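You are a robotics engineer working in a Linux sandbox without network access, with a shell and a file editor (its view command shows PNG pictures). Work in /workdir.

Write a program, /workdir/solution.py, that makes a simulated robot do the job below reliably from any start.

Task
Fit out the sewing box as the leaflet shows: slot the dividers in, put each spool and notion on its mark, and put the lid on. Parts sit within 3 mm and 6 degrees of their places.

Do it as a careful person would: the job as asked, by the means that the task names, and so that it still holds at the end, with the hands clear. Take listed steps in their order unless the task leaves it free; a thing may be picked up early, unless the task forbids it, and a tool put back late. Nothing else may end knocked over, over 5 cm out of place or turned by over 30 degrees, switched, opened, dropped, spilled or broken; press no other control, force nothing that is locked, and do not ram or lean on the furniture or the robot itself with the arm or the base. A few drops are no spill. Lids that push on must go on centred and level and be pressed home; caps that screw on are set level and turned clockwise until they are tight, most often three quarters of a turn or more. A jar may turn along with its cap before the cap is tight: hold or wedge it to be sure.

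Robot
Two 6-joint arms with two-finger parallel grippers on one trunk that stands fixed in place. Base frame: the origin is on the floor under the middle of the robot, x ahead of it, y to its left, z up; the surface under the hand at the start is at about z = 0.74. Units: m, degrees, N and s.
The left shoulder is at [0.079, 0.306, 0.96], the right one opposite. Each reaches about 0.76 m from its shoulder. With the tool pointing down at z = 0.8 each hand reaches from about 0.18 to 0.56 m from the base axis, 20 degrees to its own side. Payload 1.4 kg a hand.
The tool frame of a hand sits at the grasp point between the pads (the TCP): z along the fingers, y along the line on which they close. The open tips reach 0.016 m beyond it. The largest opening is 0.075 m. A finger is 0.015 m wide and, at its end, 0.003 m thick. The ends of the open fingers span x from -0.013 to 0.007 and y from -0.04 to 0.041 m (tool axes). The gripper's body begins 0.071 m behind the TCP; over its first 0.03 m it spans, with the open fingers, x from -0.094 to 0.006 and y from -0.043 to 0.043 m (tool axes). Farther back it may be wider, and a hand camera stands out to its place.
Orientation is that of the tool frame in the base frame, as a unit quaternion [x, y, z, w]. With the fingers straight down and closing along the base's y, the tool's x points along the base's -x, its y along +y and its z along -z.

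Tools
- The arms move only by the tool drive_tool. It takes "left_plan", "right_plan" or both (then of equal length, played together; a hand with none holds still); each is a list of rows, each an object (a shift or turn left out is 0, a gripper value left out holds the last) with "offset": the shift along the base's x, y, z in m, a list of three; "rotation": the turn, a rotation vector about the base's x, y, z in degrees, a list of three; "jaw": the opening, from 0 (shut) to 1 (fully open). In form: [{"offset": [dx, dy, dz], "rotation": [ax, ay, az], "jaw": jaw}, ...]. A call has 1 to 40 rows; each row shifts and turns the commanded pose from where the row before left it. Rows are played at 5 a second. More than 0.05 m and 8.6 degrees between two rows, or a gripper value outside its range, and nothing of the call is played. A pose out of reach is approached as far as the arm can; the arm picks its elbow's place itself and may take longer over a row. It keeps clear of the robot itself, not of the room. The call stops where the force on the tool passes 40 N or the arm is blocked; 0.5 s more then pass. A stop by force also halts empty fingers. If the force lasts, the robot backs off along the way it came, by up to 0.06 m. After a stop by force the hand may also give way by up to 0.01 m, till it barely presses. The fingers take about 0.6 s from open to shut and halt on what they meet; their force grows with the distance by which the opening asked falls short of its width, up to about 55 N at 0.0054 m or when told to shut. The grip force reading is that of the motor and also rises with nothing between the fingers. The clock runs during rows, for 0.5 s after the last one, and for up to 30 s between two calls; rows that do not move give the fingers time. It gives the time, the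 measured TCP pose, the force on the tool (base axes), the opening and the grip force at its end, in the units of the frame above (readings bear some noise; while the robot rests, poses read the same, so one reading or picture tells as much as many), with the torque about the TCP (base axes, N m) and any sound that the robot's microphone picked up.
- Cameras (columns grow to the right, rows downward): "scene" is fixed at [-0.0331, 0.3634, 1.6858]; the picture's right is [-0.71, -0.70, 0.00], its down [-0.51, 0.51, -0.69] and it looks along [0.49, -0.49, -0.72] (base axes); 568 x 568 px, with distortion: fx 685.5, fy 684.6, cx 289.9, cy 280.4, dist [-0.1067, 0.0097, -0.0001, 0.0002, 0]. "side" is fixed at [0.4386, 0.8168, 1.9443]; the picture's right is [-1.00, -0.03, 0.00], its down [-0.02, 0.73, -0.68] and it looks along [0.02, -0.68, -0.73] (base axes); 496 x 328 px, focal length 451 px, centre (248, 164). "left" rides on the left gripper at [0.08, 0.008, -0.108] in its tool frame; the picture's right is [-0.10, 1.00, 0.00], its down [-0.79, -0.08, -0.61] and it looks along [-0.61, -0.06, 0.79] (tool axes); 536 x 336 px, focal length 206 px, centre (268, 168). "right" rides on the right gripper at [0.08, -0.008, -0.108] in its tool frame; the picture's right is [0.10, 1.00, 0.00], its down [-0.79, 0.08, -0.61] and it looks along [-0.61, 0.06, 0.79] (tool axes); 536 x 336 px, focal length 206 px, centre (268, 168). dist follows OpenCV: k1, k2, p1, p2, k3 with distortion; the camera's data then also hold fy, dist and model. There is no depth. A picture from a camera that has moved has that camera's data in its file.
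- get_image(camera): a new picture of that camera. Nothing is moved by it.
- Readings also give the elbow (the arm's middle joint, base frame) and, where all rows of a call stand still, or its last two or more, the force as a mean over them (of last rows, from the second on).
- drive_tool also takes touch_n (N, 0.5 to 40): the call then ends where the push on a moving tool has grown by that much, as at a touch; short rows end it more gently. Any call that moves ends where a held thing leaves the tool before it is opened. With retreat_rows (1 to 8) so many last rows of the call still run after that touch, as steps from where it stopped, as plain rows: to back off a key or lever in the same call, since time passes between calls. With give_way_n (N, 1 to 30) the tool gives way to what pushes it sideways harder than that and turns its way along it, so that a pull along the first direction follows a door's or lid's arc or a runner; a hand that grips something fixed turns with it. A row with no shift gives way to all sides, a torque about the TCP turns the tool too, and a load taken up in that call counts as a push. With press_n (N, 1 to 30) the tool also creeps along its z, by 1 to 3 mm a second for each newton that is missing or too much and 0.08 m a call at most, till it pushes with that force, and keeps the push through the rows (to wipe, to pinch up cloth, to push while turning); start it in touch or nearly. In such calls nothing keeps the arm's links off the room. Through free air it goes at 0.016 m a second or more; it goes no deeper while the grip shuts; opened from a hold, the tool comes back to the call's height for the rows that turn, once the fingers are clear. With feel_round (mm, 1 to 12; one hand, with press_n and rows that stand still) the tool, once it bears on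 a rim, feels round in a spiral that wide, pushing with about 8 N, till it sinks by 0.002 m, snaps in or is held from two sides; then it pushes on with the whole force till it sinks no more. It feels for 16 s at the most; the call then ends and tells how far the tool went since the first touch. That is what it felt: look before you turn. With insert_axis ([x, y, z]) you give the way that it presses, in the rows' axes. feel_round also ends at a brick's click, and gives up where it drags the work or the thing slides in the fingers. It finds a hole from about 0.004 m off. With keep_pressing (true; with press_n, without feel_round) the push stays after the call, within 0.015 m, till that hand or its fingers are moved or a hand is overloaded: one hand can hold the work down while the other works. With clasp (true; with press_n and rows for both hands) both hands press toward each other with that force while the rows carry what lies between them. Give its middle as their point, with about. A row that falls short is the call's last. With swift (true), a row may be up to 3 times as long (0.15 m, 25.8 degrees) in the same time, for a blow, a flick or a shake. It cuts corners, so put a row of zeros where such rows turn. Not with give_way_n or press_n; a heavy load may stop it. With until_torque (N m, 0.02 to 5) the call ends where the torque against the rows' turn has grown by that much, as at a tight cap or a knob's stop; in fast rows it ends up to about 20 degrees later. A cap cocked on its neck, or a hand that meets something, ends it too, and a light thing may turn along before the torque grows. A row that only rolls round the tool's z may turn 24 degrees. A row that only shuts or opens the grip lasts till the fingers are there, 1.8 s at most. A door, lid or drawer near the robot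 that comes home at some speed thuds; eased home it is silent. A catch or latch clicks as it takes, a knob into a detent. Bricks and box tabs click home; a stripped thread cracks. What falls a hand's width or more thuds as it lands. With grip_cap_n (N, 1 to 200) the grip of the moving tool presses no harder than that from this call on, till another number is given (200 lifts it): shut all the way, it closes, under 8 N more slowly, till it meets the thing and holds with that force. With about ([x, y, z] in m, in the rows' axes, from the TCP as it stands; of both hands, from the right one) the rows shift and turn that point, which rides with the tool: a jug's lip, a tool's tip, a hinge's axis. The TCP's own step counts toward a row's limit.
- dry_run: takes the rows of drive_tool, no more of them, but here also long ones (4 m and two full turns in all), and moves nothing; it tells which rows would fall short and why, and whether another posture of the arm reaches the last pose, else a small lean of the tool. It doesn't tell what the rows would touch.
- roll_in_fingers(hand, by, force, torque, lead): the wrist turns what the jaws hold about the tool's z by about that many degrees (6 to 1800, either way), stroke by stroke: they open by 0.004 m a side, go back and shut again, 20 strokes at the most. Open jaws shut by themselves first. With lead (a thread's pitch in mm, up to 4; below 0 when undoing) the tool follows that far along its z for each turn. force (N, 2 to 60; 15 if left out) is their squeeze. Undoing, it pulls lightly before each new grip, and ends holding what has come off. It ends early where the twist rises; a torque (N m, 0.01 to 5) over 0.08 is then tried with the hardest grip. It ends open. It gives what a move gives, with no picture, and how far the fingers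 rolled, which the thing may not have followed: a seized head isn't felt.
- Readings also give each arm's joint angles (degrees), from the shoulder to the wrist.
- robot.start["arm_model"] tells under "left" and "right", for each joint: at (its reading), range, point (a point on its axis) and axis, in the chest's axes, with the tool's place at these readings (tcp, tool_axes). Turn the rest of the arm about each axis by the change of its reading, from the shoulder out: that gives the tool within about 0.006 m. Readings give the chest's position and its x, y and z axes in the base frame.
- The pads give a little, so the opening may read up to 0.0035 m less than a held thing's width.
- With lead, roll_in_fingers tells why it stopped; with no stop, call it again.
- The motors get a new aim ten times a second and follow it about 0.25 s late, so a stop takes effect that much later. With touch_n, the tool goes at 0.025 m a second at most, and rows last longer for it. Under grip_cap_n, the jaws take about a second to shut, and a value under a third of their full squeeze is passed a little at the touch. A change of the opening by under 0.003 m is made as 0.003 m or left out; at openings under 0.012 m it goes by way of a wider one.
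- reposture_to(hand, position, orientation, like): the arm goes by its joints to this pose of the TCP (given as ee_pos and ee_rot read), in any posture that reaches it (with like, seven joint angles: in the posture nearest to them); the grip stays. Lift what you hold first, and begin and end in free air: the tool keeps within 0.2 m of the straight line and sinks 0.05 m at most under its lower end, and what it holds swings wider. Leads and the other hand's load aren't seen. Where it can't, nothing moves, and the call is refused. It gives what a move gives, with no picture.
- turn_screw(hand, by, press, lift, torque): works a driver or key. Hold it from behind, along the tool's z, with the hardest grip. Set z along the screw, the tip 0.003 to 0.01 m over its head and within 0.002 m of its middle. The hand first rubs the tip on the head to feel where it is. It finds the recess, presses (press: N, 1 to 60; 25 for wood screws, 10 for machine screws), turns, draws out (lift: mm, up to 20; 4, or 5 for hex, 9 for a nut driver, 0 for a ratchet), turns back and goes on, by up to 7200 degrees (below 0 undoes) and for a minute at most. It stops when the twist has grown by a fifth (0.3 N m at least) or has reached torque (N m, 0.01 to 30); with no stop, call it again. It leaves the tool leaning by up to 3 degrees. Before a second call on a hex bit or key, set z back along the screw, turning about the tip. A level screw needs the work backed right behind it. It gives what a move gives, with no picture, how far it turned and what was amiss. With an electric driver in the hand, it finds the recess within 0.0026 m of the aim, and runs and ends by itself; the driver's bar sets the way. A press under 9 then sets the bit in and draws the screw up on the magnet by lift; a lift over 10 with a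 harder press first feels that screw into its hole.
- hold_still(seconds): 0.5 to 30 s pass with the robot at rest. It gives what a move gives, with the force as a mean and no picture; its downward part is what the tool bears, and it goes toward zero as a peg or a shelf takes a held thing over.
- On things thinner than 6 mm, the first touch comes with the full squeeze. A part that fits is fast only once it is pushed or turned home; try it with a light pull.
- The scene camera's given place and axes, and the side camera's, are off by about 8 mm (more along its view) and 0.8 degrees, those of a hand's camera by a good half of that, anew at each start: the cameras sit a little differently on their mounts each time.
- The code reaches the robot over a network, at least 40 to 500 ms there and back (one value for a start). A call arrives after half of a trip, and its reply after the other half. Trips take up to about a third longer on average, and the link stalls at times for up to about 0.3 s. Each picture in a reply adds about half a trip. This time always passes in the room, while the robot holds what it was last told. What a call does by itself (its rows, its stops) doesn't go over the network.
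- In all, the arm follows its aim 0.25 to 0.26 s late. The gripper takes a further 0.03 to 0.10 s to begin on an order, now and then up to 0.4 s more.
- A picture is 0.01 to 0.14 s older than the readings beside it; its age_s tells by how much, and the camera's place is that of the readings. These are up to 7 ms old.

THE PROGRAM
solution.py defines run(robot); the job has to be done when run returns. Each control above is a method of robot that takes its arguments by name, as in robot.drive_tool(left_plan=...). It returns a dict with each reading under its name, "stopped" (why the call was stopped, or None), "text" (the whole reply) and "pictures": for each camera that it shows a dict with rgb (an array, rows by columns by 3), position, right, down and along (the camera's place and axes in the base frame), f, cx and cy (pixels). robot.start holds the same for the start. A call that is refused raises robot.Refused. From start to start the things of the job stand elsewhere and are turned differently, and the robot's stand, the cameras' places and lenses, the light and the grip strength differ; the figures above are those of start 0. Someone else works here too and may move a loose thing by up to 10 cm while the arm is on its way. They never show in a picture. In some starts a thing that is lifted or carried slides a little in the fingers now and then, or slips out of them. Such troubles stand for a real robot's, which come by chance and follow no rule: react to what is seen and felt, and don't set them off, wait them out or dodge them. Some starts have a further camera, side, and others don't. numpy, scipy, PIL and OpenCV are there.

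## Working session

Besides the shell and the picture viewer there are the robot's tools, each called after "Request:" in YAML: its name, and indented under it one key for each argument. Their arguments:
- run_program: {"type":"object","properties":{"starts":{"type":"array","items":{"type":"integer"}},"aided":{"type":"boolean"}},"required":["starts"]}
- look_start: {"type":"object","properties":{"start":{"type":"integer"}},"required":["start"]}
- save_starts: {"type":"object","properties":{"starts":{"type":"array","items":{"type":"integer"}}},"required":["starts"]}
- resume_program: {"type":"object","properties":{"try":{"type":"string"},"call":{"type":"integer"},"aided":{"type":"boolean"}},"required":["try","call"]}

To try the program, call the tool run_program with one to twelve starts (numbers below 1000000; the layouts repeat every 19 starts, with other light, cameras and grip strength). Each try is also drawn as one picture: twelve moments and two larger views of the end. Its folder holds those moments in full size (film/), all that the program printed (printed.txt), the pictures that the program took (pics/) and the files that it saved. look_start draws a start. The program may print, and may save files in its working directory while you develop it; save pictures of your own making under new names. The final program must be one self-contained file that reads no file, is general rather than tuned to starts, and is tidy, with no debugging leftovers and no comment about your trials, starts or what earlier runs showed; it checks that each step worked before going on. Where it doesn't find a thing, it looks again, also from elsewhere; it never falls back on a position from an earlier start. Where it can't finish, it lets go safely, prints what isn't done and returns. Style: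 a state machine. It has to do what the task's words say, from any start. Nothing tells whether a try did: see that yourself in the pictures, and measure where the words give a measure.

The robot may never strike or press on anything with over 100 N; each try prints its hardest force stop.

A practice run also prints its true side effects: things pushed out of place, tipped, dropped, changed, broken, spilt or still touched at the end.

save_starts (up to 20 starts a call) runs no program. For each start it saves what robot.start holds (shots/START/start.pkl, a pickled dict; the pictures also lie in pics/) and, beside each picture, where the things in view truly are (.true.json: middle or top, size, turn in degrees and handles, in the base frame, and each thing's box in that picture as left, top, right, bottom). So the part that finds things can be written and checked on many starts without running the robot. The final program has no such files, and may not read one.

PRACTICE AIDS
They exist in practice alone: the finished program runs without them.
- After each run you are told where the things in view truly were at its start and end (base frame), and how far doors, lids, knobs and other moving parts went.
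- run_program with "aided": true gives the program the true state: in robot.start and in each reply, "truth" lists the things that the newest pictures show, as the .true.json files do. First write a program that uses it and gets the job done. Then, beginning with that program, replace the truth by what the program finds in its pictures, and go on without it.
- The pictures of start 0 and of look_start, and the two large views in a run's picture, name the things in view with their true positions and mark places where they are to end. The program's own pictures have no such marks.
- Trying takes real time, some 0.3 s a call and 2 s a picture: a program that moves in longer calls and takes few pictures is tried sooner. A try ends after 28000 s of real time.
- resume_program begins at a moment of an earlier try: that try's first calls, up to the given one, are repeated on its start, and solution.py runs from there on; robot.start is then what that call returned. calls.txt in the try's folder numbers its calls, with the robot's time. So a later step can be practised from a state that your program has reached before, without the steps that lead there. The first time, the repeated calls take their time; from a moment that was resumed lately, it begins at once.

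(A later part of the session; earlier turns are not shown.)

View /workdir/v/m0.png

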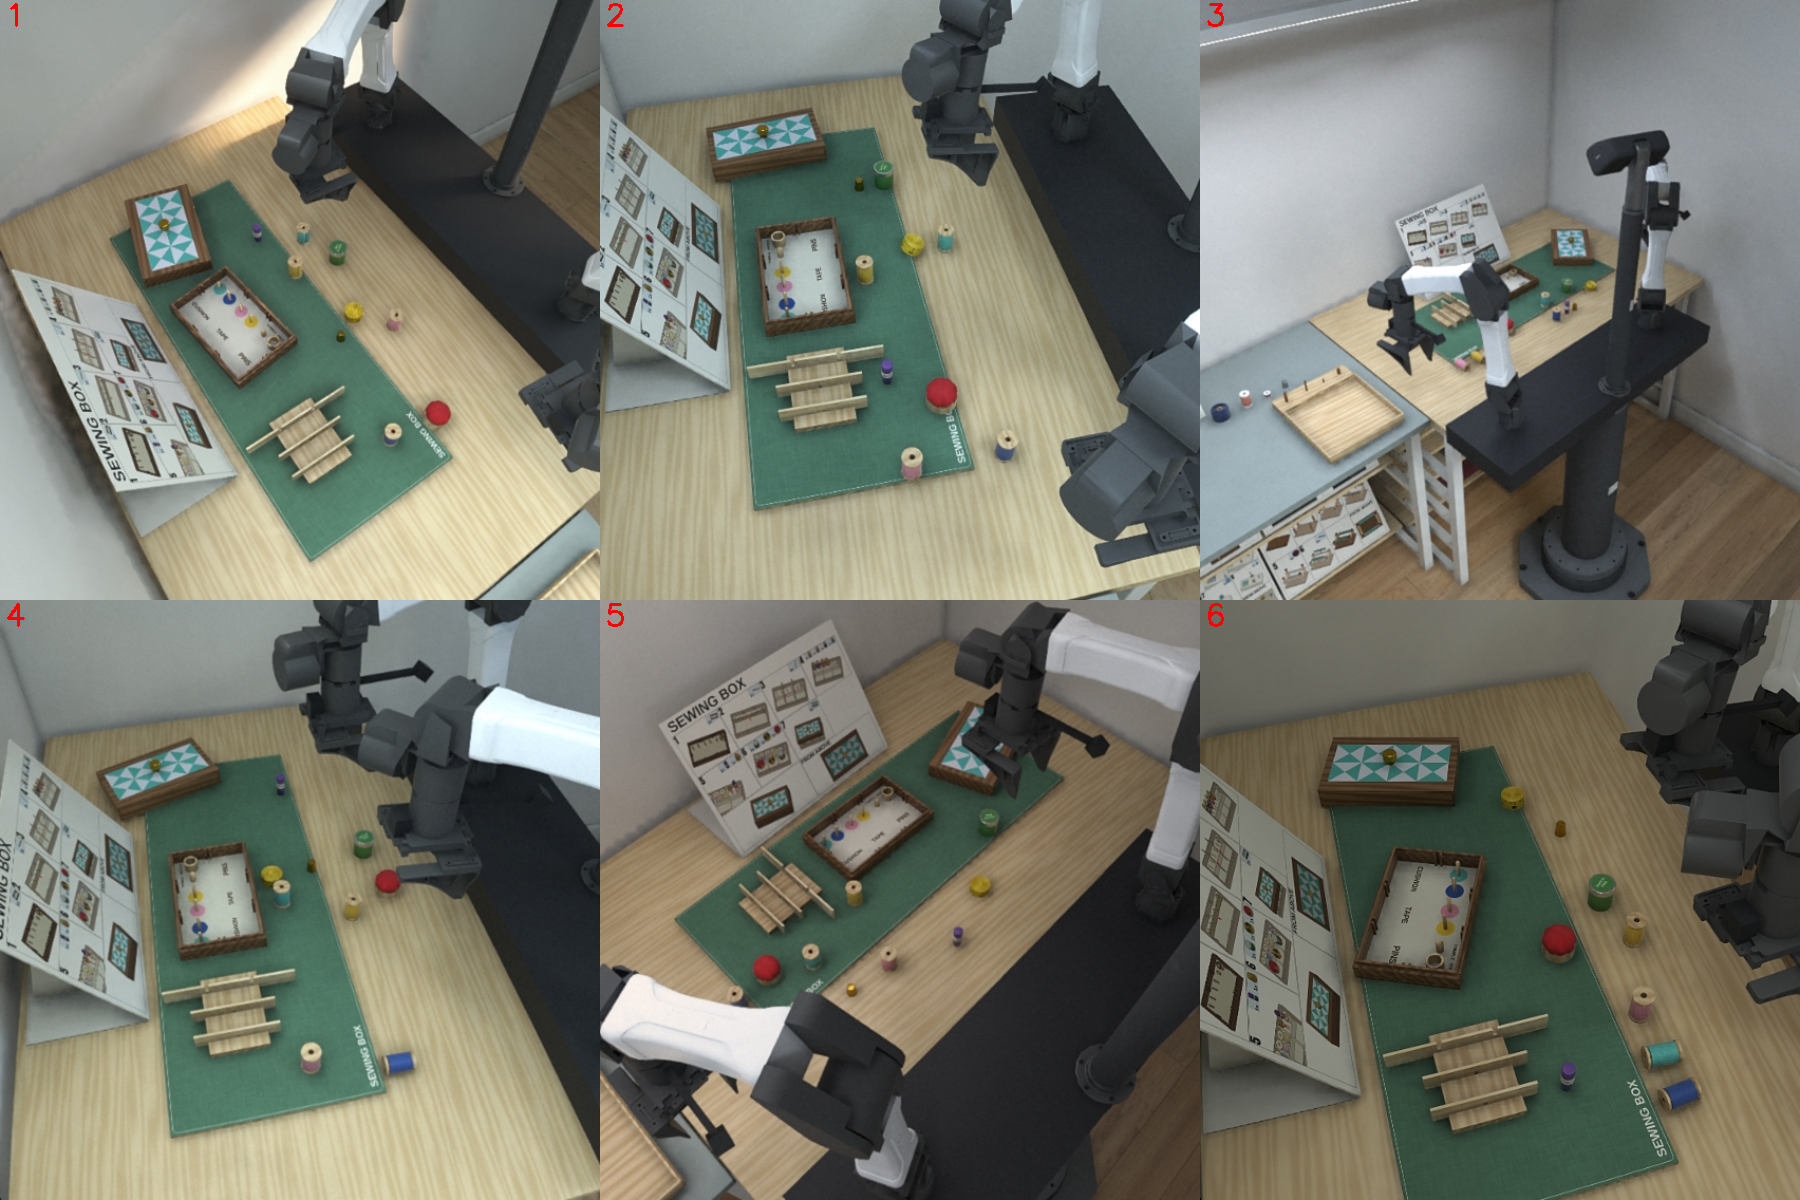

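```bash
cd /workdir; tail -n 36 v/all.txt
```

```text
   green project board      [0.549, -0.121, 0.744] [0.8, 0.31, 0.008] -91.0 0 [0.74, 0.748] 
   caddy                    [0.46, 0.656, 0.771] [0.25, 0.315, 0.062] -90.0 0 [0.74, 0.802] 
--- 17 ['scene', 'right', 'left', 'side'] [0.2971, 0.4001, 0.9681] [0.3062, -0.2487, 1.0259] [-0.0002, -0.0001, 0.9601] [0.4079 0.6645 1.6077] (568, 568, 3) (336, 536, 3) 206.4
   sewing box               [0.637, -0.139, 0.766] [0.226, 0.146, 0.036] -172.0 0 [0.748, 0.784] 
   long divider             [0.638, 0.01, 0.766] [0.209, 0.004, 0.028] 0.0 0 [0.752, 0.78] 
   short divider            [0.638, 0.052, 0.766] [0.129, 0.004, 0.028] 0.0 0 [0.752, 0.78] 
   short divider            [0.638, 0.094, 0.766] [0.129, 0.004, 0.028] 0.0 0 [0.752, 0.78] 
   teal wooden spool        [0.414, -0.265, 0.754] [0.028, 0.028, 0.045] -91.0 90 [0.74, 0.768] 
   blue wooden spool        [0.446, -0.15, 0.77] [0.028, 0.028, 0.045] 76.0 0 [0.748, 0.793] 
   pink wooden spool        [0.402, -0.014, 0.754] [0.028, 0.028, 0.045] -92.0 90 [0.735, 0.773] 
   yellow wooden spool      [0.47, 0.147, 0.77] [0.028, 0.028, 0.045] 11.0 0 [0.748, 0.793] 
   brass thimble            [0.382, -0.338, 0.752] [0.018, 0.018, 0.024] -32.0 0 [0.74, 0.764] 
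   needle case              [0.508, -0.292, 0.771] [0.017, 0.017, 0.047] 11.0 0 [0.748, 0.795] 
   red pincushion           [0.509, 0.239, 0.765] [0.047, 0.047, 0.042] -108.0 14 [0.738, 0.793] 
   rolled measuring tape    [0.343, -0.02, 0.749] [0.038, 0.038, 0.019] 50.0 0 [0.74, 0.759] 
   safety pin tin           [0.498, -0.466, 0.769] [0.04, 0.04, 0.043] -48.0 0 [0.748, 0.791] 
   sewing box lid           [0.643, -0.572, 0.776] [0.226, 0.146, 0.057] 73.0 0 [0.748, 0.805] 
   caddy                    [0.51, 0.606, 0.771] [0.25, 0.315, 0.062] -90.0 0 [0.74, 0.802] 
   green project board      [0.598, -0.178, 0.744] [0.8, 0.31, 0.008] -90.0 0 [0.74, 0.748] 
--- 18 ['scene', 'right', 'left', 'side'] [0.3009, 0.1396, 0.9688] [0.3219, -0.0899, 0.9679] [0.0, -0.0001, 0.9602] [0.0996 0.8379 1.7639] (568, 568, 3) (336, 536, 3) 206.4
   sewing box               [0.638, -0.078, 0.766] [0.226, 0.146, 0.036] -90.0 0 [0.748, 0.784] 
   long divider             [0.638, 0.11, 0.766] [0.209, 0.004, 0.028] 0.0 0 [0.752, 0.78] 
   short divider            [0.638, 0.152, 0.766] [0.129, 0.004, 0.028] 0.0 0 [0.752, 0.78] 
   short divider            [0.638, 0.194, 0.766] [0.129, 0.004, 0.028] 0.0 0 [0.752, 0.78] 
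   teal wooden spool        [0.36, -0.08, 0.762] [0.028, 0.028, 0.045] -20.0 0 [0.74, 0.785] 
   blue wooden spool        [0.489, 0.276, 0.77] [0.028, 0.028, 0.045] 71.0 0 [0.748, 0.793] 
   pink wooden spool        [0.504, 0.351, 0.762] [0.028, 0.028, 0.045] 96.0 0 [0.74, 0.785] 
   yellow wooden spool      [0.414, 0.075, 0.754] [0.028, 0.028, 0.045] -89.0 90 [0.74, 0.768] 
   brass thimble            [0.537, 0.053, 0.76] [0.018, 0.018, 0.024] -156.0 0 [0.748, 0.772] 
   needle case              [0.455, 0.124, 0.771] [0.017, 0.017, 0.047] 132.0 0 [0.748, 0.795] 
   red pincushion           [0.382, 0.183, 0.761] [0.047, 0.047, 0.042] -171.0 0 [0.74, 0.782] 
   rolled measuring tape    [0.457, -0.082, 0.757] [0.038, 0.038, 0.019] -38.0 0 [0.748, 0.767] 
   safety pin tin           [0.37, -0.278, 0.761] [0.04, 0.04, 0.043] -121.0 0 [0.74, 0.783] 
   sewing box lid           [0.617, -0.356, 0.776] [0.226, 0.146, 0.057] -80.0 0 [0.748, 0.805] 
   green project board      [0.598, -0.078, 0.744] [0.8, 0.31, 0.008] -90.0 0 [0.74, 0.748] 
   divider holder           [0.638, 0.152, 0.754] [0.13, 0.09, 0.013] -90.0 0 [0.748, 0.761] 
```

View /workdir/v/m2.png

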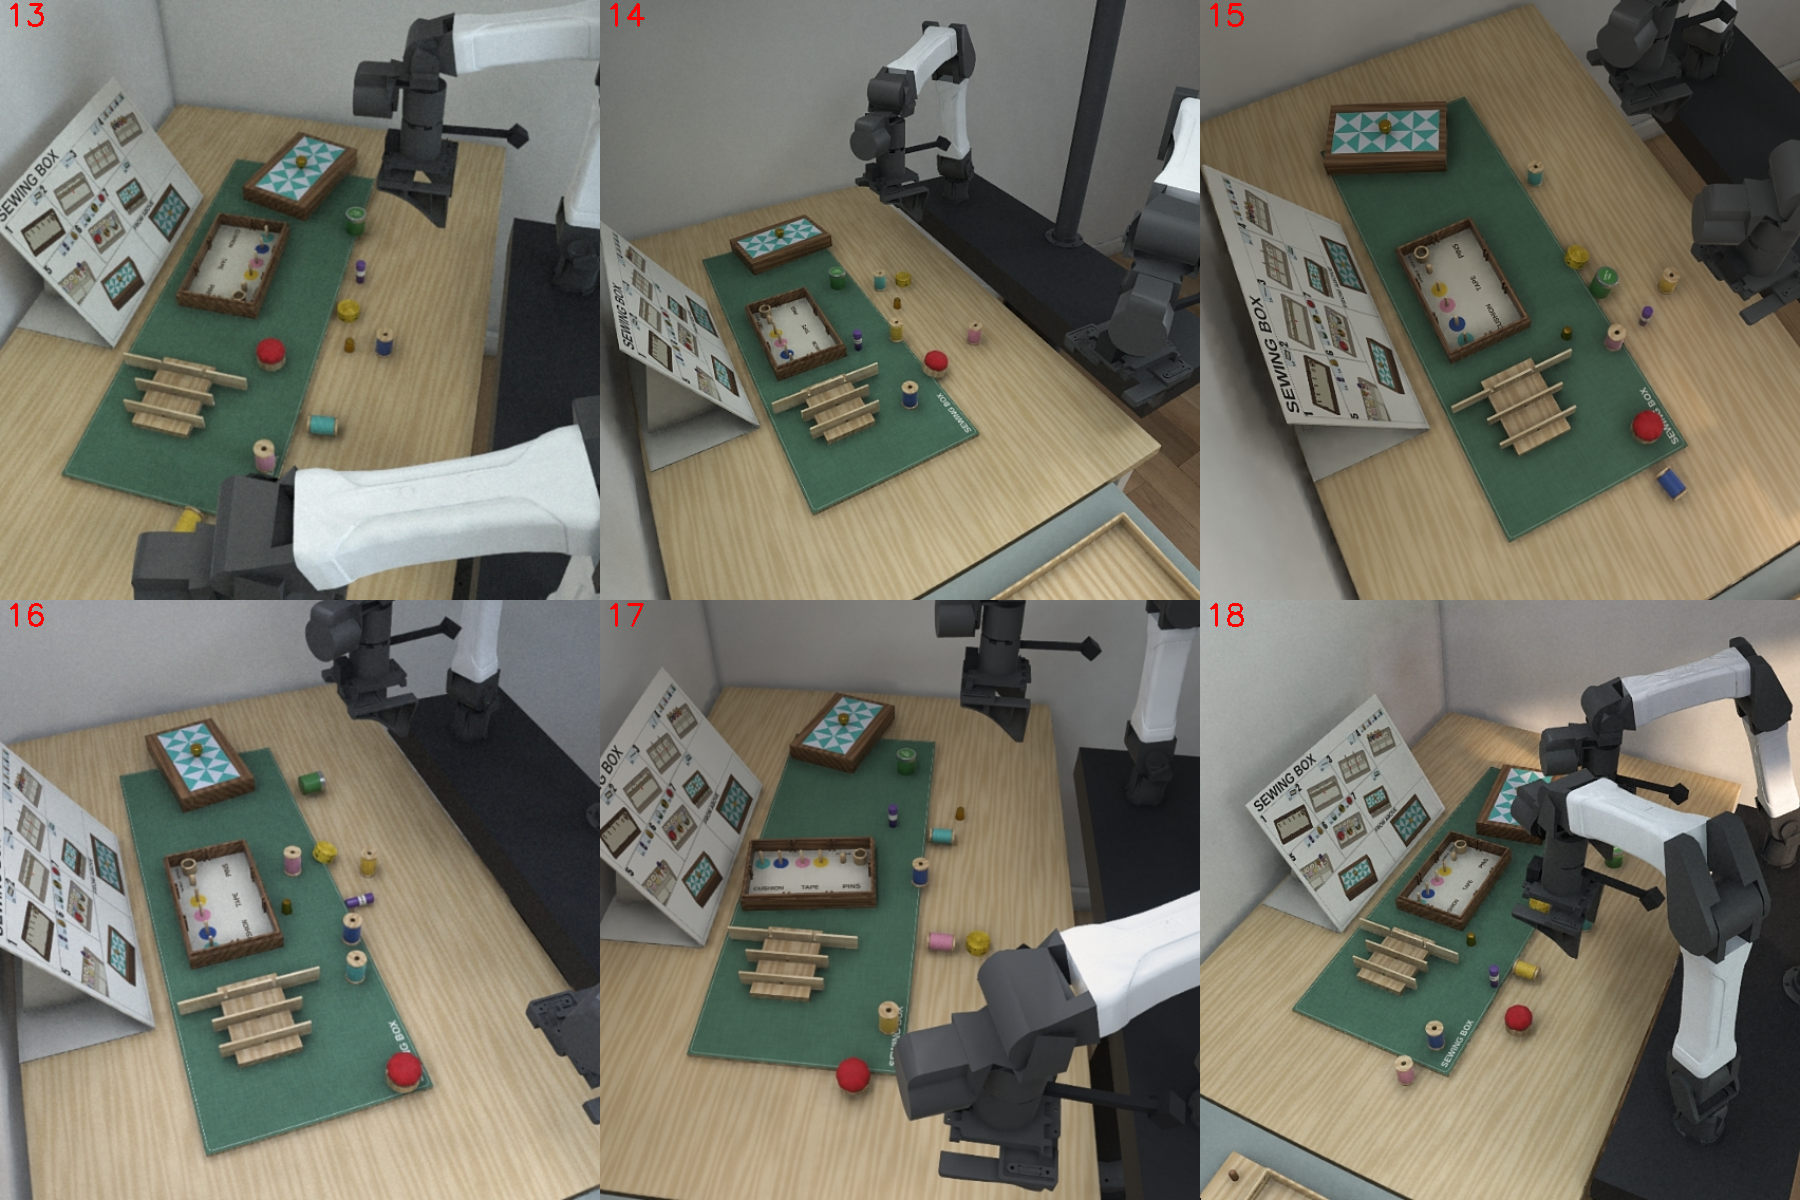

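```bash
cd /workdir; cat > kin.py <<'E'
import numpy as np, pickle
from scipy.spatial.transform import Rotation as Rot
class Kin:
    def __init__(s,m,chest):
        idx=[0,1,3,4,5,6]
        s.q0=np.radians(np.array(m['at'])[idx]); s.rng=np.radians(np.array(m['range'])[idx])
        s.pt=np.array(m['point'])[idx]+chest; ax=np.array(m['axis'])[idx]; s.ax=ax/np.linalg.norm(ax,axis=1)[:,None]
        s.T0=np.eye(4); s.T0[:3,:3]=Rot.from_matrix(np.array(m['tool_axes']).T).as_matrix(); s.T0[:3,3]=np.array(m['tcp'])+chest
    def fk(s,q,jac=False):
        T=np.eye(4); A=[];P=[]
        for i in range(6):
            A.append(T[:3,:3]@s.ax[i]); P.append(T[:3,:3]@s.pt[i]+T[:3,3])
            R=Rot.from_rotvec(s.ax[i]*(q[i]-s.q0[i])).as_matrix()
            M=np.eye(4); M[:3,:3]=R; M[:3,3]=s.pt[i]-R@s.pt[i]; T=T@M
        T=T@s.T0
        if not jac: return T
        A=np.array(A);P=np.array(P)
        return T,np.vstack([np.cross(A,T[:3,3]-P).T,A.T]),P
    def ik(s,T,q=None):
        q=s.q0.copy() if q is None else q.copy()
        for it in range(60):
            C,J,_=s.fk(q,True)
            e=np.r_[T[:3,3]-C[:3,3],0.2*Rot.from_matrix(T[:3,:3]@C[:3,:3].T).as_rotvec()]
            if np.linalg.norm(e)<1e-5: break
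            J[3:]*=0.2
            d=J.T@np.linalg.solve(J@J.T+1e-4*np.eye(6),e)
            d*=min(1,0.4/np.abs(d).max())
            q=np.clip(q+d,s.rng[:,0],s.rng[:,1])
        return q,np.linalg.norm(e)
def pose(p,yaw=0,tilt=0):
    T=np.eye(4); T[:3,3]=p
    T[:3,:3]=Rot.from_euler('z',yaw,degrees=True).as_matrix()@Rot.from_euler('y',-tilt,degrees=True).as_matrix()@np.diag([-1,1,-1.])
    return T
if __name__=='__main__':
    s=pickle.load(open('shots/0/start.pkl','rb'))
    k=Kin(s['arm_model']['right'],np.array([0,0,0.96]))
    np.set_printoptions(precision=4,suppress=True)
    T,J,P=k.fk(np.radians([0,0,90,90,90,0]),True); print(T,P,J[3:].T)
    T,J,P=k.fk(np.radians([0,0,90,0,90,0]),True); print(T,P,J[3:].T)
    for yaw in (0,30,60,90,115):
      for tilt in (-30,-20,0,20,30,45,60):
        ok=[x for x in np.arange(0.15,0.85,0.01) if k.ik(pose([x,-0.3,0.78],yaw,tilt))[1]<1e-3]
        print(yaw,tilt,(round(min(ok),2),round(max(ok),2)) if ok else None)
E
python3 kin.py
```

```text
[[-1.      0.      0.      0.281 ]
 [ 0.      1.     -0.0001 -0.3   ]
 [-0.     -0.0001 -1.      1.0437]
 [ 0.      0.      0.      1.    ]] [[ 0.06   -0.3     0.9191]
 [ 0.08   -0.3     0.96  ]
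 [ 0.08   -0.3     1.224 ]
 [ 0.325  -0.3     1.284 ]
 [ 0.3645 -0.3     1.21  ]
 [ 0.325  -0.3     1.1747]] [[ 0.      0.      1.    ]
 [ 0.0001  1.      0.    ]
 [ 0.0001  1.     -0.    ]
 [ 0.0001  1.      0.    ]
 [-1.      0.0001 -0.    ]
 [ 0.     -0.0001 -1.    ]]
[[ 0.      0.0001  1.      0.5653]
 [-0.      1.     -0.0001 -0.3   ]
 [-1.     -0.      0.      1.24  ]
 [ 0.      0.      0.      1.    ]] [[ 0.06   -0.3     0.9191]
 [ 0.08   -0.3     0.96  ]
 [ 0.08   -0.3     1.224 ]
 [ 0.325  -0.3     1.284 ]
 [ 0.399  -0.3     1.3235]
 [ 0.4343 -0.3     1.284 ]] [[ 0.      0.      1.    ]
 [ 0.0001  1.      0.    ]
 [ 0.0001  1.     -0.    ]
 [ 0.0001  1.      0.    ]
 [ 0.     -0.     -1.    ]
 [ 1.     -0.0001  0.    ]]
0 -30 (np.float64(0.15), np.float64(0.41))
0 -20 (np.float64(0.15), np.float64(0.46))
0 0 (np.float64(0.15), np.float64(0.55))
0 20 (np.float64(0.18), np.float64(0.63))
0 30 (np.float64(0.23), np.float64(0.67))
0 45 (np.float64(0.31), np.float64(0.73))
0 60 (np.float64(0.35), np.float64(0.78))
30 -30 (np.float64(0.15), np.float64(0.43))
30 -20 (np.float64(0.15), np.float64(0.47))
30 0 (np.float64(0.15), np.float64(0.55))
30 20 (np.float64(0.18), np.float64(0.62))
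30 30 (np.float64(0.22), np.float64(0.66))
30 45 (np.float64(0.27), np.float64(0.71))
30 60 (np.float64(0.32), np.float64(0.76))
60 -30 (np.float64(0.15), np.float64(0.48))
60 -20 (np.float64(0.15), np.float64(0.52))
60 0 (np.float64(0.15), np.float64(0.57))
60 20 (np.float64(0.16), np.float64(0.61))
60 30 (np.float64(0.16), np.float64(0.63))
60 45 (np.float64(0.17), np.float64(0.66))
60 60 (np.float64(0.23), np.float64(0.68))
90 -30 (np.float64(0.15), np.float64(0.57))
90 -20 (np.float64(0.15), np.float64(0.58))
90 0 (np.float64(0.15), np.float64(0.59))
90 20 (np.float64(0.15), np.float64(0.59))
90 30 (np.float64(0.16), np.float64(0.58))
90 45 (np.float64(0.29), np.float64(0.57))
90 60 (np.float64(0.52), np.float64(0.54))
115 -30 (np.float64(0.15), np.float64(0.64))
115 -20 (np.float64(0.15), np.float64(0.63))
115 0 (np.float64(0.15), np.float64(0.61))
115 20 (np.float64(0.5), np.float64(0.57))
115 30 None
115 45 None
115 60 None
```

Request:
look_start:
  start: 17

```text
t: 0.0
left_ee_pos: [0.2971, 0.4001, 0.9681]
left_ee_rot: [-0.001, 1.0, 0.004, -0.003]
left_force: [-0.7, -0.1, -0.3]
left_ft_torque: [-0.01, -0.01, -0.01]
left_grip_width: 0.0749
left_grip_force: 0.1
left_joint angles: [-19.3, 5.9, 0.0, 101.2, 73.1, 90.5, -19.3]
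left_elbow: [0.104, 0.3161, 1.2231]
right_ee_pos: [0.3062, -0.2487, 1.0259]
right_ee_rot: [0.001, 1.0, 0.002, -0.001]
right_force: [1.6, 0.1, 0.1]
right_ft_torque: [-0.01, 0.05, 0.0]
right_grip_width: 0.0749
right_grip_force: 0.2
right_joint angles: [9.9, 5.7, 0.0, 88.1, 86.2, 89.7, 10.0]
right_elbow: [0.1061, -0.2921, 1.223]
chest position: [-0.0002, -0.0001, 0.9601]
chest axes: [[1.0, 0.0, 0.0], [0.0, 1.0, 0.0], [0.0, 0.0, 1.0]]
pictures: runs/002_start17/pics/000_scene.png, runs/002_start17/pics/000_right.png, runs/002_start17/pics/000_left.png, runs/002_start17/pics/000_side.png
```

```bash
cd /workdir; cat > ex_common.py <<'E'
import numpy as np, pickle, time, os
from scipy.spatial.transform import Rotation as Rot
np.set_printoptions(precision=4,suppress=True,linewidth=160)
def pose(p,yaw=0,tilt=0,roll=0):
    T=np.eye(4); T[:3,3]=p
    T[:3,:3]=Rot.from_euler('ZYX',[yaw,-tilt,roll],degrees=True).as_matrix()@np.diag([-1,1,-1.])
    return T
class R:
    def __init__(s,robot):
        s.r=robot; s.last=robot.start; s.log=[('start',robot.start)]
        s.cmd={h:s.T(h) for h in ('left','right')}
    def T(s,h):
        T=np.eye(4); T[:3,3]=s.last[h+'_ee_pos']; T[:3,:3]=Rot.from_quat(s.last[h+'_ee_rot']).as_matrix(); return T
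    def drive(s,h,rows,tag='',**k):
        s.last=s.r.drive_tool(**{h+'_plan':rows},**k); s.log.append((tag or 'drive',dict(s.last,cmd=s.cmd[h].copy(),hand=h))); return s.last
    def go(s,h,T,jaw=None,step=0.03,hold=1,tag='',**k):
        C=s.cmd[h]; d=T[:3,3]-C[:3,3]; w=Rot.from_matrix(T[:3,:3]@C[:3,:3].T).as_rotvec(degrees=True)
        n=int(max(1,np.ceil(np.linalg.norm(d)/step),np.ceil(np.linalg.norm(w)/7)))
        rows=[{'offset':(d/n).tolist(),'rotation':(w/n).tolist()} for _ in range(n)]+[{'offset':[0,0,0]}]*hold
        if jaw is not None: rows[0]['jaw']=jaw
        s.cmd[h]=T.copy(); r=s.drive(h,rows,tag,**k); M=s.T(h)
        print(tag,h,'cmd',T[:3,3],'err',(M[:3,3]-T[:3,3])*1e3,Rot.from_matrix(M[:3,:3]@T[:3,:3].T).as_rotvec(degrees=True).round(1),'F',r[h+'_force'],'w',r[h+'_grip_width'],r['stopped'],'t',r['t'],list(r.get('pictures',{})))
        return r
    def pic(s,c,tag=''):
        r=s.r.get_image(camera=c); s.log.append(('pic '+tag,dict(r,last={k:v for k,v in s.last.items() if k!='pictures'}))); return r
    def save(s): pickle.dump(s.log,open('log.pkl','wb'))
E
cat ex_common.py > solution.py; cat >> solution.py <<'E'
def run(robot):
    print(os.getcwd(),os.listdir('.'),[m for m in dir(robot) if not m.startswith('_')])
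    r=R(robot); h='right'
    t=time.time()
    x=r.go(h,pose([0.35,-0.15,0.97]),tag='a'); print(x['text'], x.keys(), time.time()-t)
    t=time.time()
    x=r.pic(h); print(x['text'],x.keys(),time.time()-t)
    for i,(p,yaw,tilt) in enumerate([([0.45,-0.128,0.95],0,0),([0.52,-0.128,0.87],0,0),([0.53,-0.128,0.83],10,5),([0.57,-0.10,0.84],20,20),([0.56,-0.15,0.85],70,0),([0.56,-0.19,0.83],90,0),([0.53,-0.12,0.85],-60,0),
        ([0.53,-0.03,0.87],60,10),([0.56,0.01,0.84],80,25),([0.50,-0.2,0.92],0,0),([0.55,-0.47,0.86],-20,10),([0.58,-0.42,0.85],-80,0),([0.43,-0.34,0.84],0,0),([0.40,-0.16,0.82],0,0),([0.66,-0.128,0.90],10,45),([0.4,-0.2,0.97],0,0)]):
        r.go(h,pose(p,yaw,tilt),tag=str(i)); r.pic(h,str(i))
    h='left'
    for i,(p,yaw,tilt) in enumerate([([0.40,0.25,0.92],0,0),([0.46,0.14,0.85],0,0),([0.56,0.19,0.84],-90,0),([0.56,0.16,0.81],-90,25),([0.40,0.25,0.92],0,0)]):
        r.go(h,pose(p,yaw,tilt),tag=str(i)); r.pic(h,'L'+str(i))
    r.save()
E
```

```text
(no output)
```

Request:
run_program:
  starts: [2]
  aided: true

```text
start 2: the program ran to its end; ended at 58 s after 44 calls; force stops 0; side effects: none; picture: runs/003_start2/film.png
truly, at the start (base frame, m): sewing box middle [0.588, -0.128, 0.766], turned -90.0 degrees; long divider middle [0.588, 0.06, 0.766], turned 0.0 degrees; short divider middle [0.588, 0.102, 0.766], turned 0.0 degrees; short divider middle [0.588, 0.144, 0.766], turned 0.0 degrees; teal wooden spool middle [0.329, -0.16, 0.762], turned 108.0 degrees; blue wooden spool middle [0.344, 0.256, 0.762], turned 148.0 degrees; pink wooden spool middle [0.481, 0.259, 0.77], turned 70.0 degrees; yellow wooden spool middle [0.484, -0.106, 0.77], turned -110.0 degrees; brass thimble middle [0.456, -0.339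, 0.76], turned -2.0 degrees; needle case middle [0.486, 0.105, 0.771], turned -145.0 degrees; red pincushion middle [0.414, 0.157, 0.769], turned 30.0 degrees; rolled measuring tape middle [0.389, -0.162, 0.757], turned 152.0 degrees; safety pin tin middle [0.407, -0.342, 0.769], turned -118.0 degrees; sewing box lid middle [0.626, -0.499, 0.775], turned -175.0 degrees; green project board middle [0.548, -0.128, 0.744], turned -90.0 degrees; caddy middle [0.46, 0.656, 0.771], turned -90.0 degrees
truly, at the end (base frame, m): sewing box middle [0.588, -0.128, 0.766], turned -90.0 degrees; long divider middle [0.588, 0.06, 0.766], turned 0.0 degrees; short divider middle [0.588, 0.102, 0.766], turned 0.0 degrees; short divider middle [0.588, 0.144, 0.766], turned 0.0 degrees; teal wooden spool middle [0.329, -0.16, 0.762], turned 108.0 degrees; blue wooden spool middle [0.344, 0.256, 0.762], turned 148.0 degrees; pink wooden spool middle [0.481, 0.259, 0.77], turned 70.0 degrees; yellow wooden spool middle [0.484, -0.106, 0.77], turned -110.0 degrees; brass thimble middle [0.456, -0.339, 0.76], turned -2.0 degrees; needle case middle [0.486, 0.105, 0.771], turned -145.0 degrees; red pincushion middle [0.414, 0.157, 0.769], turned 30.0 degrees; rolled measuring tape middle [0.389, -0.162, 0.757], turned 152.0 degrees; safety pin tin middle [0.407, -0.342, 0.769], turned -118.0 degrees; sewing box lid middle [0.626, -0.499, 0.775], turned -175.0 degrees; divider holder middle [0.588, 0.102, 0.754], turned -90.0 degrees; green project board middle [0.548, -0.128, 0.744], turned -90.0 degrees
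_keys(['stopped', 'text', 'taken', 'truth', 'pictures']) 0.40724658966064453
0 right cmd [ 0.45  -0.128  0.95 ] err [-2.9  0.  -3. ] [-0.2  0.3  0. ] F [2.6, 1.6, 0.2] w 0.0752 None t 3.0 []
1 right cmd [ 0.52  -0.128  0.87 ] err [-58.1   0.6  71.1] [ 0.5 -1.1 -0.2] F [0.3, 0.4, 2.0] w 0.0752 None t 4.1 []
2 right cmd [ 0.53  -0.128  0.83 ] err [-63.5  -2.6  62.2] [ 0.   0.1 -0.4] F [-2.7, -1.3, -1.5] w 0.0752 None t 5.4 []
3 right cmd [ 0.57 -0.1   0.84] err [-60.7  -1.1  62.7] [ 0.3  0.3 -0.2] F [0.1, 0.3, -0.1] w 0.0752 None t 7.0 []
4 right cmd [ 0.56 -0.15  0.85] err [-60.5   1.   66.6] [ 1.3 -0.9 -0.2] F [1.1, -0.1, 1.1] w 0.0752 None t 9.6 []
5 right cmd [ 0.56 -0.19  0.83] err [-58.9   1.9  71.1] [ 1.1 -1.2 -0.2] F [-2.4, -1.5, -2.0] w 0.0752 None t 11.2 []
6 right cmd [ 0.53 -0.12  0.85] err [-61.   -1.   61.9] [-0.4 -0.   0.2] F [-0.4, 0.1, -0.1] w 0.0752 None t 16.6 []
7 right cmd [ 0.53 -0.03  0.87] err [-64.3  -3.8  54.5] [-0.1  1.1 -0.4] F [2.5, 0.8, 0.8] w 0.0752 None t 21.1 []
8 right cmd [0.56 0.01 0.84] err [-58.6   2.8  73.7] [ 1.2 -1.4 -0.2] F [-4.0, -2.4, -1.4] w 0.0752 None t 22.9 []
9 right cmd [ 0.5  -0.2   0.92] err [-59.4   8.8  58.7] [ 1.  -1.1  3.4] F [-1.7, -0.8, -0.5] w 0.0752 None t 26.1 []
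10 right cmd [ 0.55 -0.47  0.86] err [-61.7   9.8  61.6] [ 0.  -1.1  3.2] F [-0.7, 0.8, -0.3] w 0.0752 None t 29.0 []
11 right cmd [ 0.58 -0.42  0.85] err [-60.5   9.5  61. ] [-1.5 -1.3  3.4] F [2.9, -1.0, 0.8] w 0.0752 None t 31.8 []
12 right cmd [ 0.43 -0.34  0.84] err [-60.1   9.3  60. ] [ 0.9 -1.5  3.3] F [-2.0, -0.2, -0.7] w 0.0752 None t 35.2 []
13 right cmd [ 0.4  -0.16  0.82] err [-61.1   8.9  61.7] [ 1.3 -1.4  3.7] F [-0.3, -0.8, 0.2] w 0.0752 None t 37.6 []
14 right cmd [ 0.66  -0.128  0.9  ] err [-62.1   9.4  61.7] [-1.4 -1.5  3.3] F [-0.8, -0.3, -0.3] w 0.0752 None t 40.6 []
15 right cmd [ 0.4  -0.2   0.97] err [-57.7  10.7  59.1] [ 0.6 -1.8  3.7] F [1.3, 0.5, 0.6] w 0.0752 None t 43.6 []
0 left cmd [0.4  0.25 0.92] err [ 1.4 -2.   0.3] [-0.3 -0.2  0. ] F [0.9, 0.7, -0.7] w 0.0752 None t 46.3 []
1 left cmd [0.46 0.14 0.85] err [ 1.1 -0.2  1.7] [-0.5 -0.1  0.1] F [-3.4, 1.2, 0.1] w 0.0752 None t 48.3 []
2 left cmd [0.56 0.19 0.84] err [ 24.1  -8.3 -10.3] [-1.7 -5.6  0.1] F [1.1, -0.3, -0.1] w 0.0752 None t 51.9 []
3 left cmd [0.56 0.16 0.81] err [ 0.1 -0.5 -5.6] [0.3 0.7 0.3] F [3.1, -0.6, -0.4] w 0.0752 None t 53.7 []
4 left cmd [0.4  0.25 0.92] err [ 1.1 -1.6 -1.2] [ 0.1  0.3 -0.1] F [-1.4, -0.3, -0.3] w 0.0752 None t 57.5 []
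```

```bash
cd /workdir; ls runs/003_start2 runs/003_start2/pics | head -80; head -c 3500 runs/003_start2/printed.txt; cat runs/003_start2/calls.txt | head -12
```

```text
runs/003_start2:
calls.txt
film
film.png
log.pkl
pics
printed.txt
solution.py

runs/003_start2/pics:
000_left.json
000_left.png
000_right.json
000_right.png
000_scene.json
000_scene.png
000_side.json
000_side.png
002_right.json
002_right.png
004_right.json
004_right.png
006_right.json
006_right.png
009_right.json
009_right.png
011_right.json
011_right.png
013_right.json
013_right.png
016_right.json
016_right.png
019_right.json
019_right.png
021_right.json
021_right.png
024_right.json
024_right.png
026_right.json
026_right.png
029_right.json
029_right.png
031_right.json
031_right.png
034_right.json
034_right.png
036_right.json
036_right.png
039_right.json
039_right.png
041_right.json
041_right.png
044_left.json
044_left.png
046_left.json
046_left.png
049_left.json
049_left.png
051_left.json
051_left.png
054_left.json
054_left.png
/workdir/runs/003_start2 ['.link', 'solution.py', 'printed.txt', 'pics'] ['Refused', 'start']
a right cmd [ 0.35 -0.15  0.97] err [-1.5  0.3  0.4] [ 0.   0.  -0.3] F [-1.1, -0.7, 0.0] w 0.0752 None t 1.2 []
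t: 1.2
left_ee_pos: [0.2647, 0.4563, 0.9663]
left_ee_rot: [0.0, 1.0, 0.004, -0.003]
left_force: [0.2, 0.2, 0.0]
left_ft_torque: [0.0, 0.01, 0.03]
left_grip_width: 0.0752
left_grip_force: 0.1
left_joint angles: [-31.8, 4.9, 0.0, 102.7, 72.5, 90.7, -31.8]
left_elbow: [0.0962, 0.3221, 1.2228]
right_ee_pos: [0.3485, -0.1497, 0.9704]
right_ee_rot: [0.003, 1.0, 0.0, 0.0]
right_force: [-1.1, -0.7, 0.0]
right_ft_torque: [-0.02, 0.01, -0.04]
right_grip_width: 0.0752
right_grip_force: 0.0
right_joint angles: [24.3, 20.6, 0.0, 82.4, 77.1, 90.0, 24.6]
right_elbow: [0.1631, -0.254, 1.2072]
right joints allow a turn about the tool's z of: [90.0, -150.0]
chest position: [-0.0001, 0.0001, 0.9601]
chest axes: [[1.0, 0.0, 0.0], [0.0, 1.0, 0.0], [0.0, 0.0, 1.0]] dict_keys(['stopped', 'text', 't', 'left_ee_pos', 'left_ee_rot', 'left_force', 'left_ft_torque', 'left_grip_width', 'left_grip_force', 'left_joint angles', 'left_elbow', 'right_ee_pos', 'right_ee_rot', 'right_force', 'right_ft_torque', 'right_grip_width', 'right_grip_force', 'right_joint angles', 'right_elbow', "right joints allow a turn about the tool's z of", 'chest position', 'chest axes', 'truth', 'pictures']) 0.6670637130737305
taken dict_keys(['stopped', 'text', 'taken', 'truth', 'pictures']) 0.40724658966064453
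0 right cmd [ 0.45  -0.128  0.95 ] err [-2.9  0.  -3. ] [-0.2  0.3  0. ] F [2.6, 1.6, 0.2] w 0.0752 None t 3.0 []
1 right cmd [ 0.52  -0.128  0.87 ] err [-58.1   0.6  71.1] [ 0.5 -1.1 -0.2] F [0.3, 0.4, 2.0] w 0.0752 None t 4.1 []
2 right cmd [ 0.53  -0.128  0.83 ] err [-63.5  -2.6  62.2] [ 0.   0.1 -0.4] F [-2.7, -1.3, -1.5] w 0.0752 None t 5.4 []
3 right cmd [ 0.57 -0.1   0.84] err [-60.7  -1.1  62.7] [ 0.3  0.3 -0.2] F [0.1, 0.3, -0.1] w 0.0752 None t 7.0 []
4 right cmd [ 0.56 -0.15  0.85] err [-60.5   1.   66.6] [ 1.3 -0.9 -0.2] F [1.1, -0.1, 1.1] w 0.0752 None t 9.6 []
5 right cmd [ 0.56 -0.19  0.83] err [-58.9   1.9  71.1] [ 1.1 -1.2 -0.2] F [-2.4, -1.5, -2.0] w 0.0752 None t 11.2 []
6 right cmd [ 0.53 -0.12  0.85] err [-61.   -1.   61.9] [-0.4 -0.   0.2] F [-0.4, 0.1, -0.1] w 0.0752 None t 16.6 []
7 right cmd [ 0.53 -0.03  0.87] err [-64.3  -3.8  54.5] [-0.1  1.1 -0.4] F [2.5, 0.8, 0.8] w 0.0752 None t 21.1 []
8 right cmd [0.56 0.01 0.84] err [-58.6   2.8  73.7] [ 1.2 -1.4 -0.2] F [-4.0, -2.4, -1.4] w 0.0752 None t 22.9 []
9 right cmd [ 0.5  -0.2   0.92] err [-59.4   8.8  58.7] [ 1.  -1.1  3.4] F [-1.7, -0.8, -0.5] w 0.0752 None t 26.1 []
10 right cmd [ 0.55 -0.47  0.86] err [-61.7   9.8  61.6] [ 0.  -1.1  3.2] F [-0.7, 0.8, -0.3] w 0.0752 None t 29.0 []
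11 right cmd [ 0.58 -0.42  0.85] err [-60.5   9.5  61. ] [-1.5 -1.3  3.4] F [2.9, -1.0, 0.8] w 0.0752 None t 31.8 []
12 right cmd [ 0.43 -0.34  0.84] err [-60.1   9.3  60. ] [ 0.9 -1.5  3.3] F [-2.0, -0.2, -0.7] w 0.0752 None t 35.2 []
13 right cmd [ 0.4  -0.16  0.82] err [-61.1   8.9  61.7] [ 1.3 -1.4  3.7] F [-0.3, -0.8, 0.2] w 0.0752 None t 37.6 []
14 right cmd [ 0.66  -0.128  0.9  ] err [-62.1   9.4  61.7] [-1.4 -1.5  3.3] F [-0.8, -0.3, -0.3] w 0.0752 None t 40.6 []
15 right cmd [ 0.4  -0.2   0.97] err [-57.7  10.7  59.1] [ 0.6 -1.8  3.7] F [1.3, 0.5, 0.6] w 0.0752 None t 43.6 []
0 left cmd [0.4  0.25 0.92] err [ 1.4 -2.   0.3] [-0.3 -0.2  0. ] F [0.9, 0.7, -0.7] w 0.0752 None t 46.3 []
1 left cmd [0.46 0.14 0.85] err 1 1.2 s drive_tool
2 1.3 s get_image
3 3.0 s drive_tool
4 3.1 s get_image
5 4.1 s drive_tool
6 4.2 s get_image
7 5.4 s drive_tool
8 5.5 s get_image
9 7.0 s drive_tool
10 7.1 s get_image
11 9.6 s drive_tool
12 9.7 s get_image
```

View /workdir/runs/003_start2/film.png

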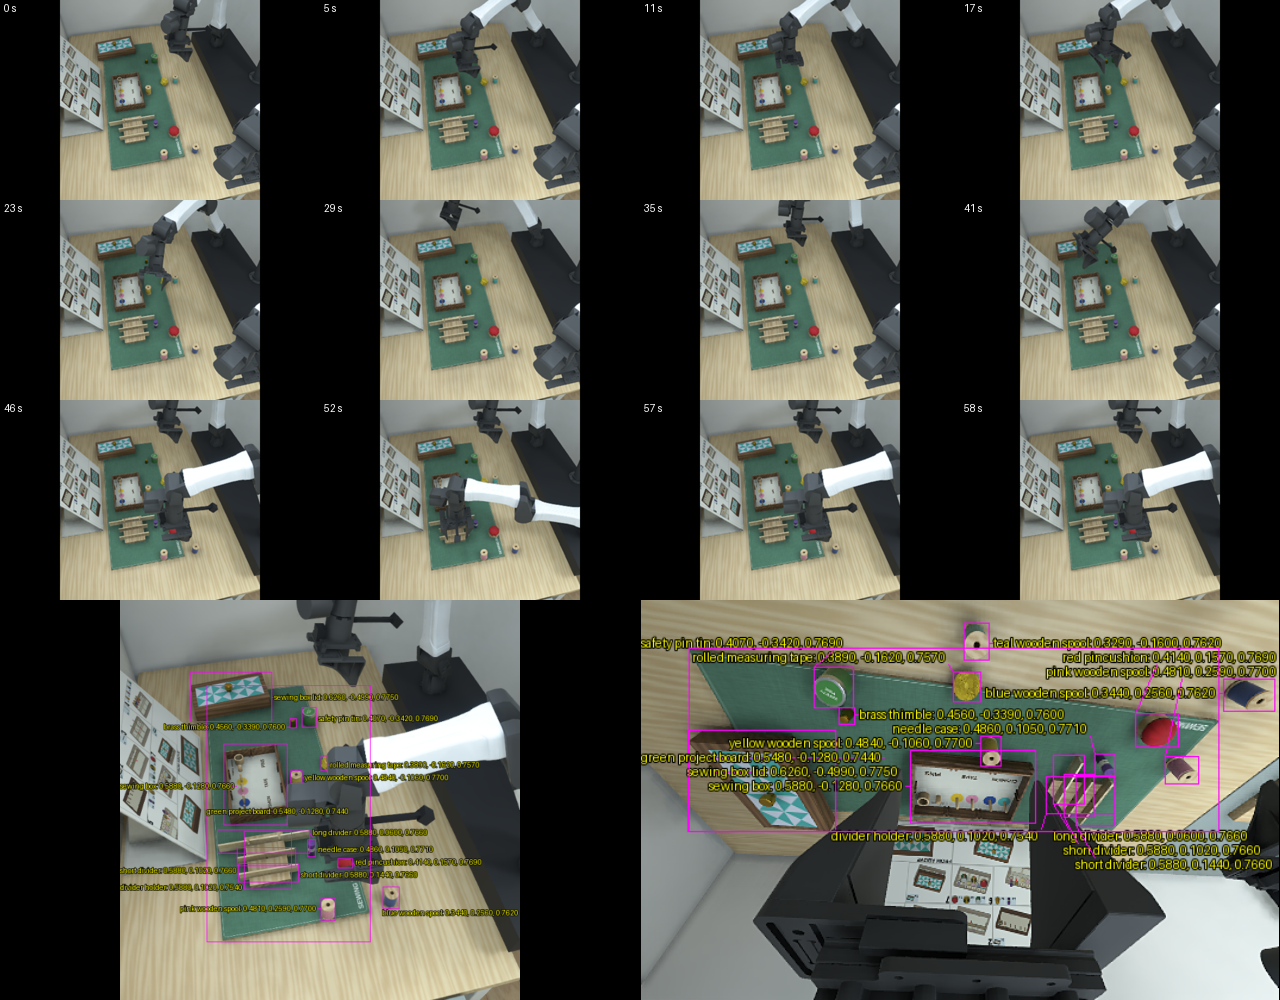

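```bash
cd /workdir; python3 -c "
import pickle
L=pickle.load(open('runs/003_start2/log.pkl','rb'))
for t,r in L:
    if t in ('1','9','2') : print(t,r['hand'],'\n',[l for l in r['text'].split('\n') if not l.startswith(('left_','chest','right_ft','right_grip','right_elbow'))])
print({k:v for k,v in L[2][1]['pictures']['right'].items() if k!='rgb'})
"
cat > mont.py <<'E'
import sys,cv2,numpy as np
def mont(ims,out,cols=2,sc=1.0):
    ims=[cv2.imread(i) if isinstance(i,str) else i for i in ims]
    ims=[cv2.resize(i,None,fx=sc,fy=sc,interpolation=cv2.INTER_CUBIC if sc>1 else cv2.INTER_AREA) for i in ims]
    h=max(i.shape[0] for i in ims);w=max(i.shape[1] for i in ims)
    rows=(len(ims)+cols-1)//cols
    M=np.zeros((rows*h,cols*w,3),np.uint8)
    for k,i in enumerate(ims): M[k//cols*h:k//cols*h+i.shape[0],k%cols*w:k%cols*w+i.shape[1]]=i
    cv2.imwrite(out,M)
if __name__=='__main__': mont(sys.argv[4:],sys.argv[1],int(sys.argv[2]),float(sys.argv[3]))
E
cd runs/003_start2/pics; python3 /workdir/mont.py /workdir/v/a.png 2 1.6 009_right.png 011_right.png 016_right.png 036_right.png 049_left.png 051_left.png
```

```text
1 right 
 ['t: 4.1', 'right_ee_pos: [0.4619, -0.1274, 0.9411]', 'right_ee_rot: [0.002, 1.0, 0.004, 0.01]', 'right_force: [0.3, 0.4, 2.0]', 'right_joint angles: [21.2, 51.8, 0.0, 38.4, 88.5, 90.1, 21.4]', 'right hand out of reach, approached as far as the arm can: row 1 (row 1: joint 4 at its end (1 is at the shoulder); short by 0.009 m and 0.0 degrees)', "right joints allow a turn about the tool's z of: [100.0, -140.0]"]
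2 right 
 ['t: 5.4', 'right_ee_pos: [0.4665, -0.1306, 0.8922]', 'right_ee_rot: [-0.084, 0.996, 0.004, 0.043]', 'right_force: [-2.7, -1.3, -1.5]', 'right_joint angles: [21.8, 46.3, 0.0, 59.1, 69.8, 90.9, 12.1]', "right joints allow a turn about the tool's z of: [110.0, -130.0]"]
9 right 
 ['t: 26.1', 'right_ee_pos: [0.4406, -0.1912, 0.9787]', 'right_ee_rot: [-0.03, 0.999, 0.009, 0.01]', 'right_force: [-1.7, -0.8, -0.5]', 'right_joint angles: [14.4, 39.2, 0.0, 51.8, 87.6, 89.2, 11.0]', 'right hand out of reach, approached as far as the arm can: row 12 (row 12: joint 4 at its end (1 is at the shoulder); short by 0.01 m and 4.0 degrees)', "right joints allow a turn about the tool's z of: [110.0, -130.0]"]
1 left 
 ['t: 48.3', 'right_ee_pos: [0.3422, -0.1891, 1.0291]', 'right_ee_rot: [-0.032, 0.999, 0.005, 0.016]', 'right_force: [0.3, 0.8, 1.2]', 'right_joint angles: [19.2, 15.8, 0.0, 75.0, 87.4, 90.0, 15.4]', "left joints allow a turn about the tool's z of: [140.0, -100.0]"]
2 left 
 ['t: 51.9', 'right_ee_pos: [0.3422, -0.1894, 1.0291]', 'right_ee_rot: [-0.032, 0.999, 0.005, 0.016]', 'right_force: [-0.6, 0.5, 0.6]', 'right_joint angles: [19.1, 15.8, 0.0, 75.0, 87.4, 90.0, 15.4]', "left joints allow a turn about the tool's z of: [40.0, 0.0]"]
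{'position': array([ 0.268 , -0.1574,  1.0798]), 'right': array([-9.060e-02,  9.959e-01, -7.000e-04]), 'down': array([0.7867, 0.0719, 0.6131]), 'along': array([ 0.6106,  0.0551, -0.7901]), 'f': 206.4, 'cx': 268.0, 'cy': 168.0, 'age_s': 0.078}
```

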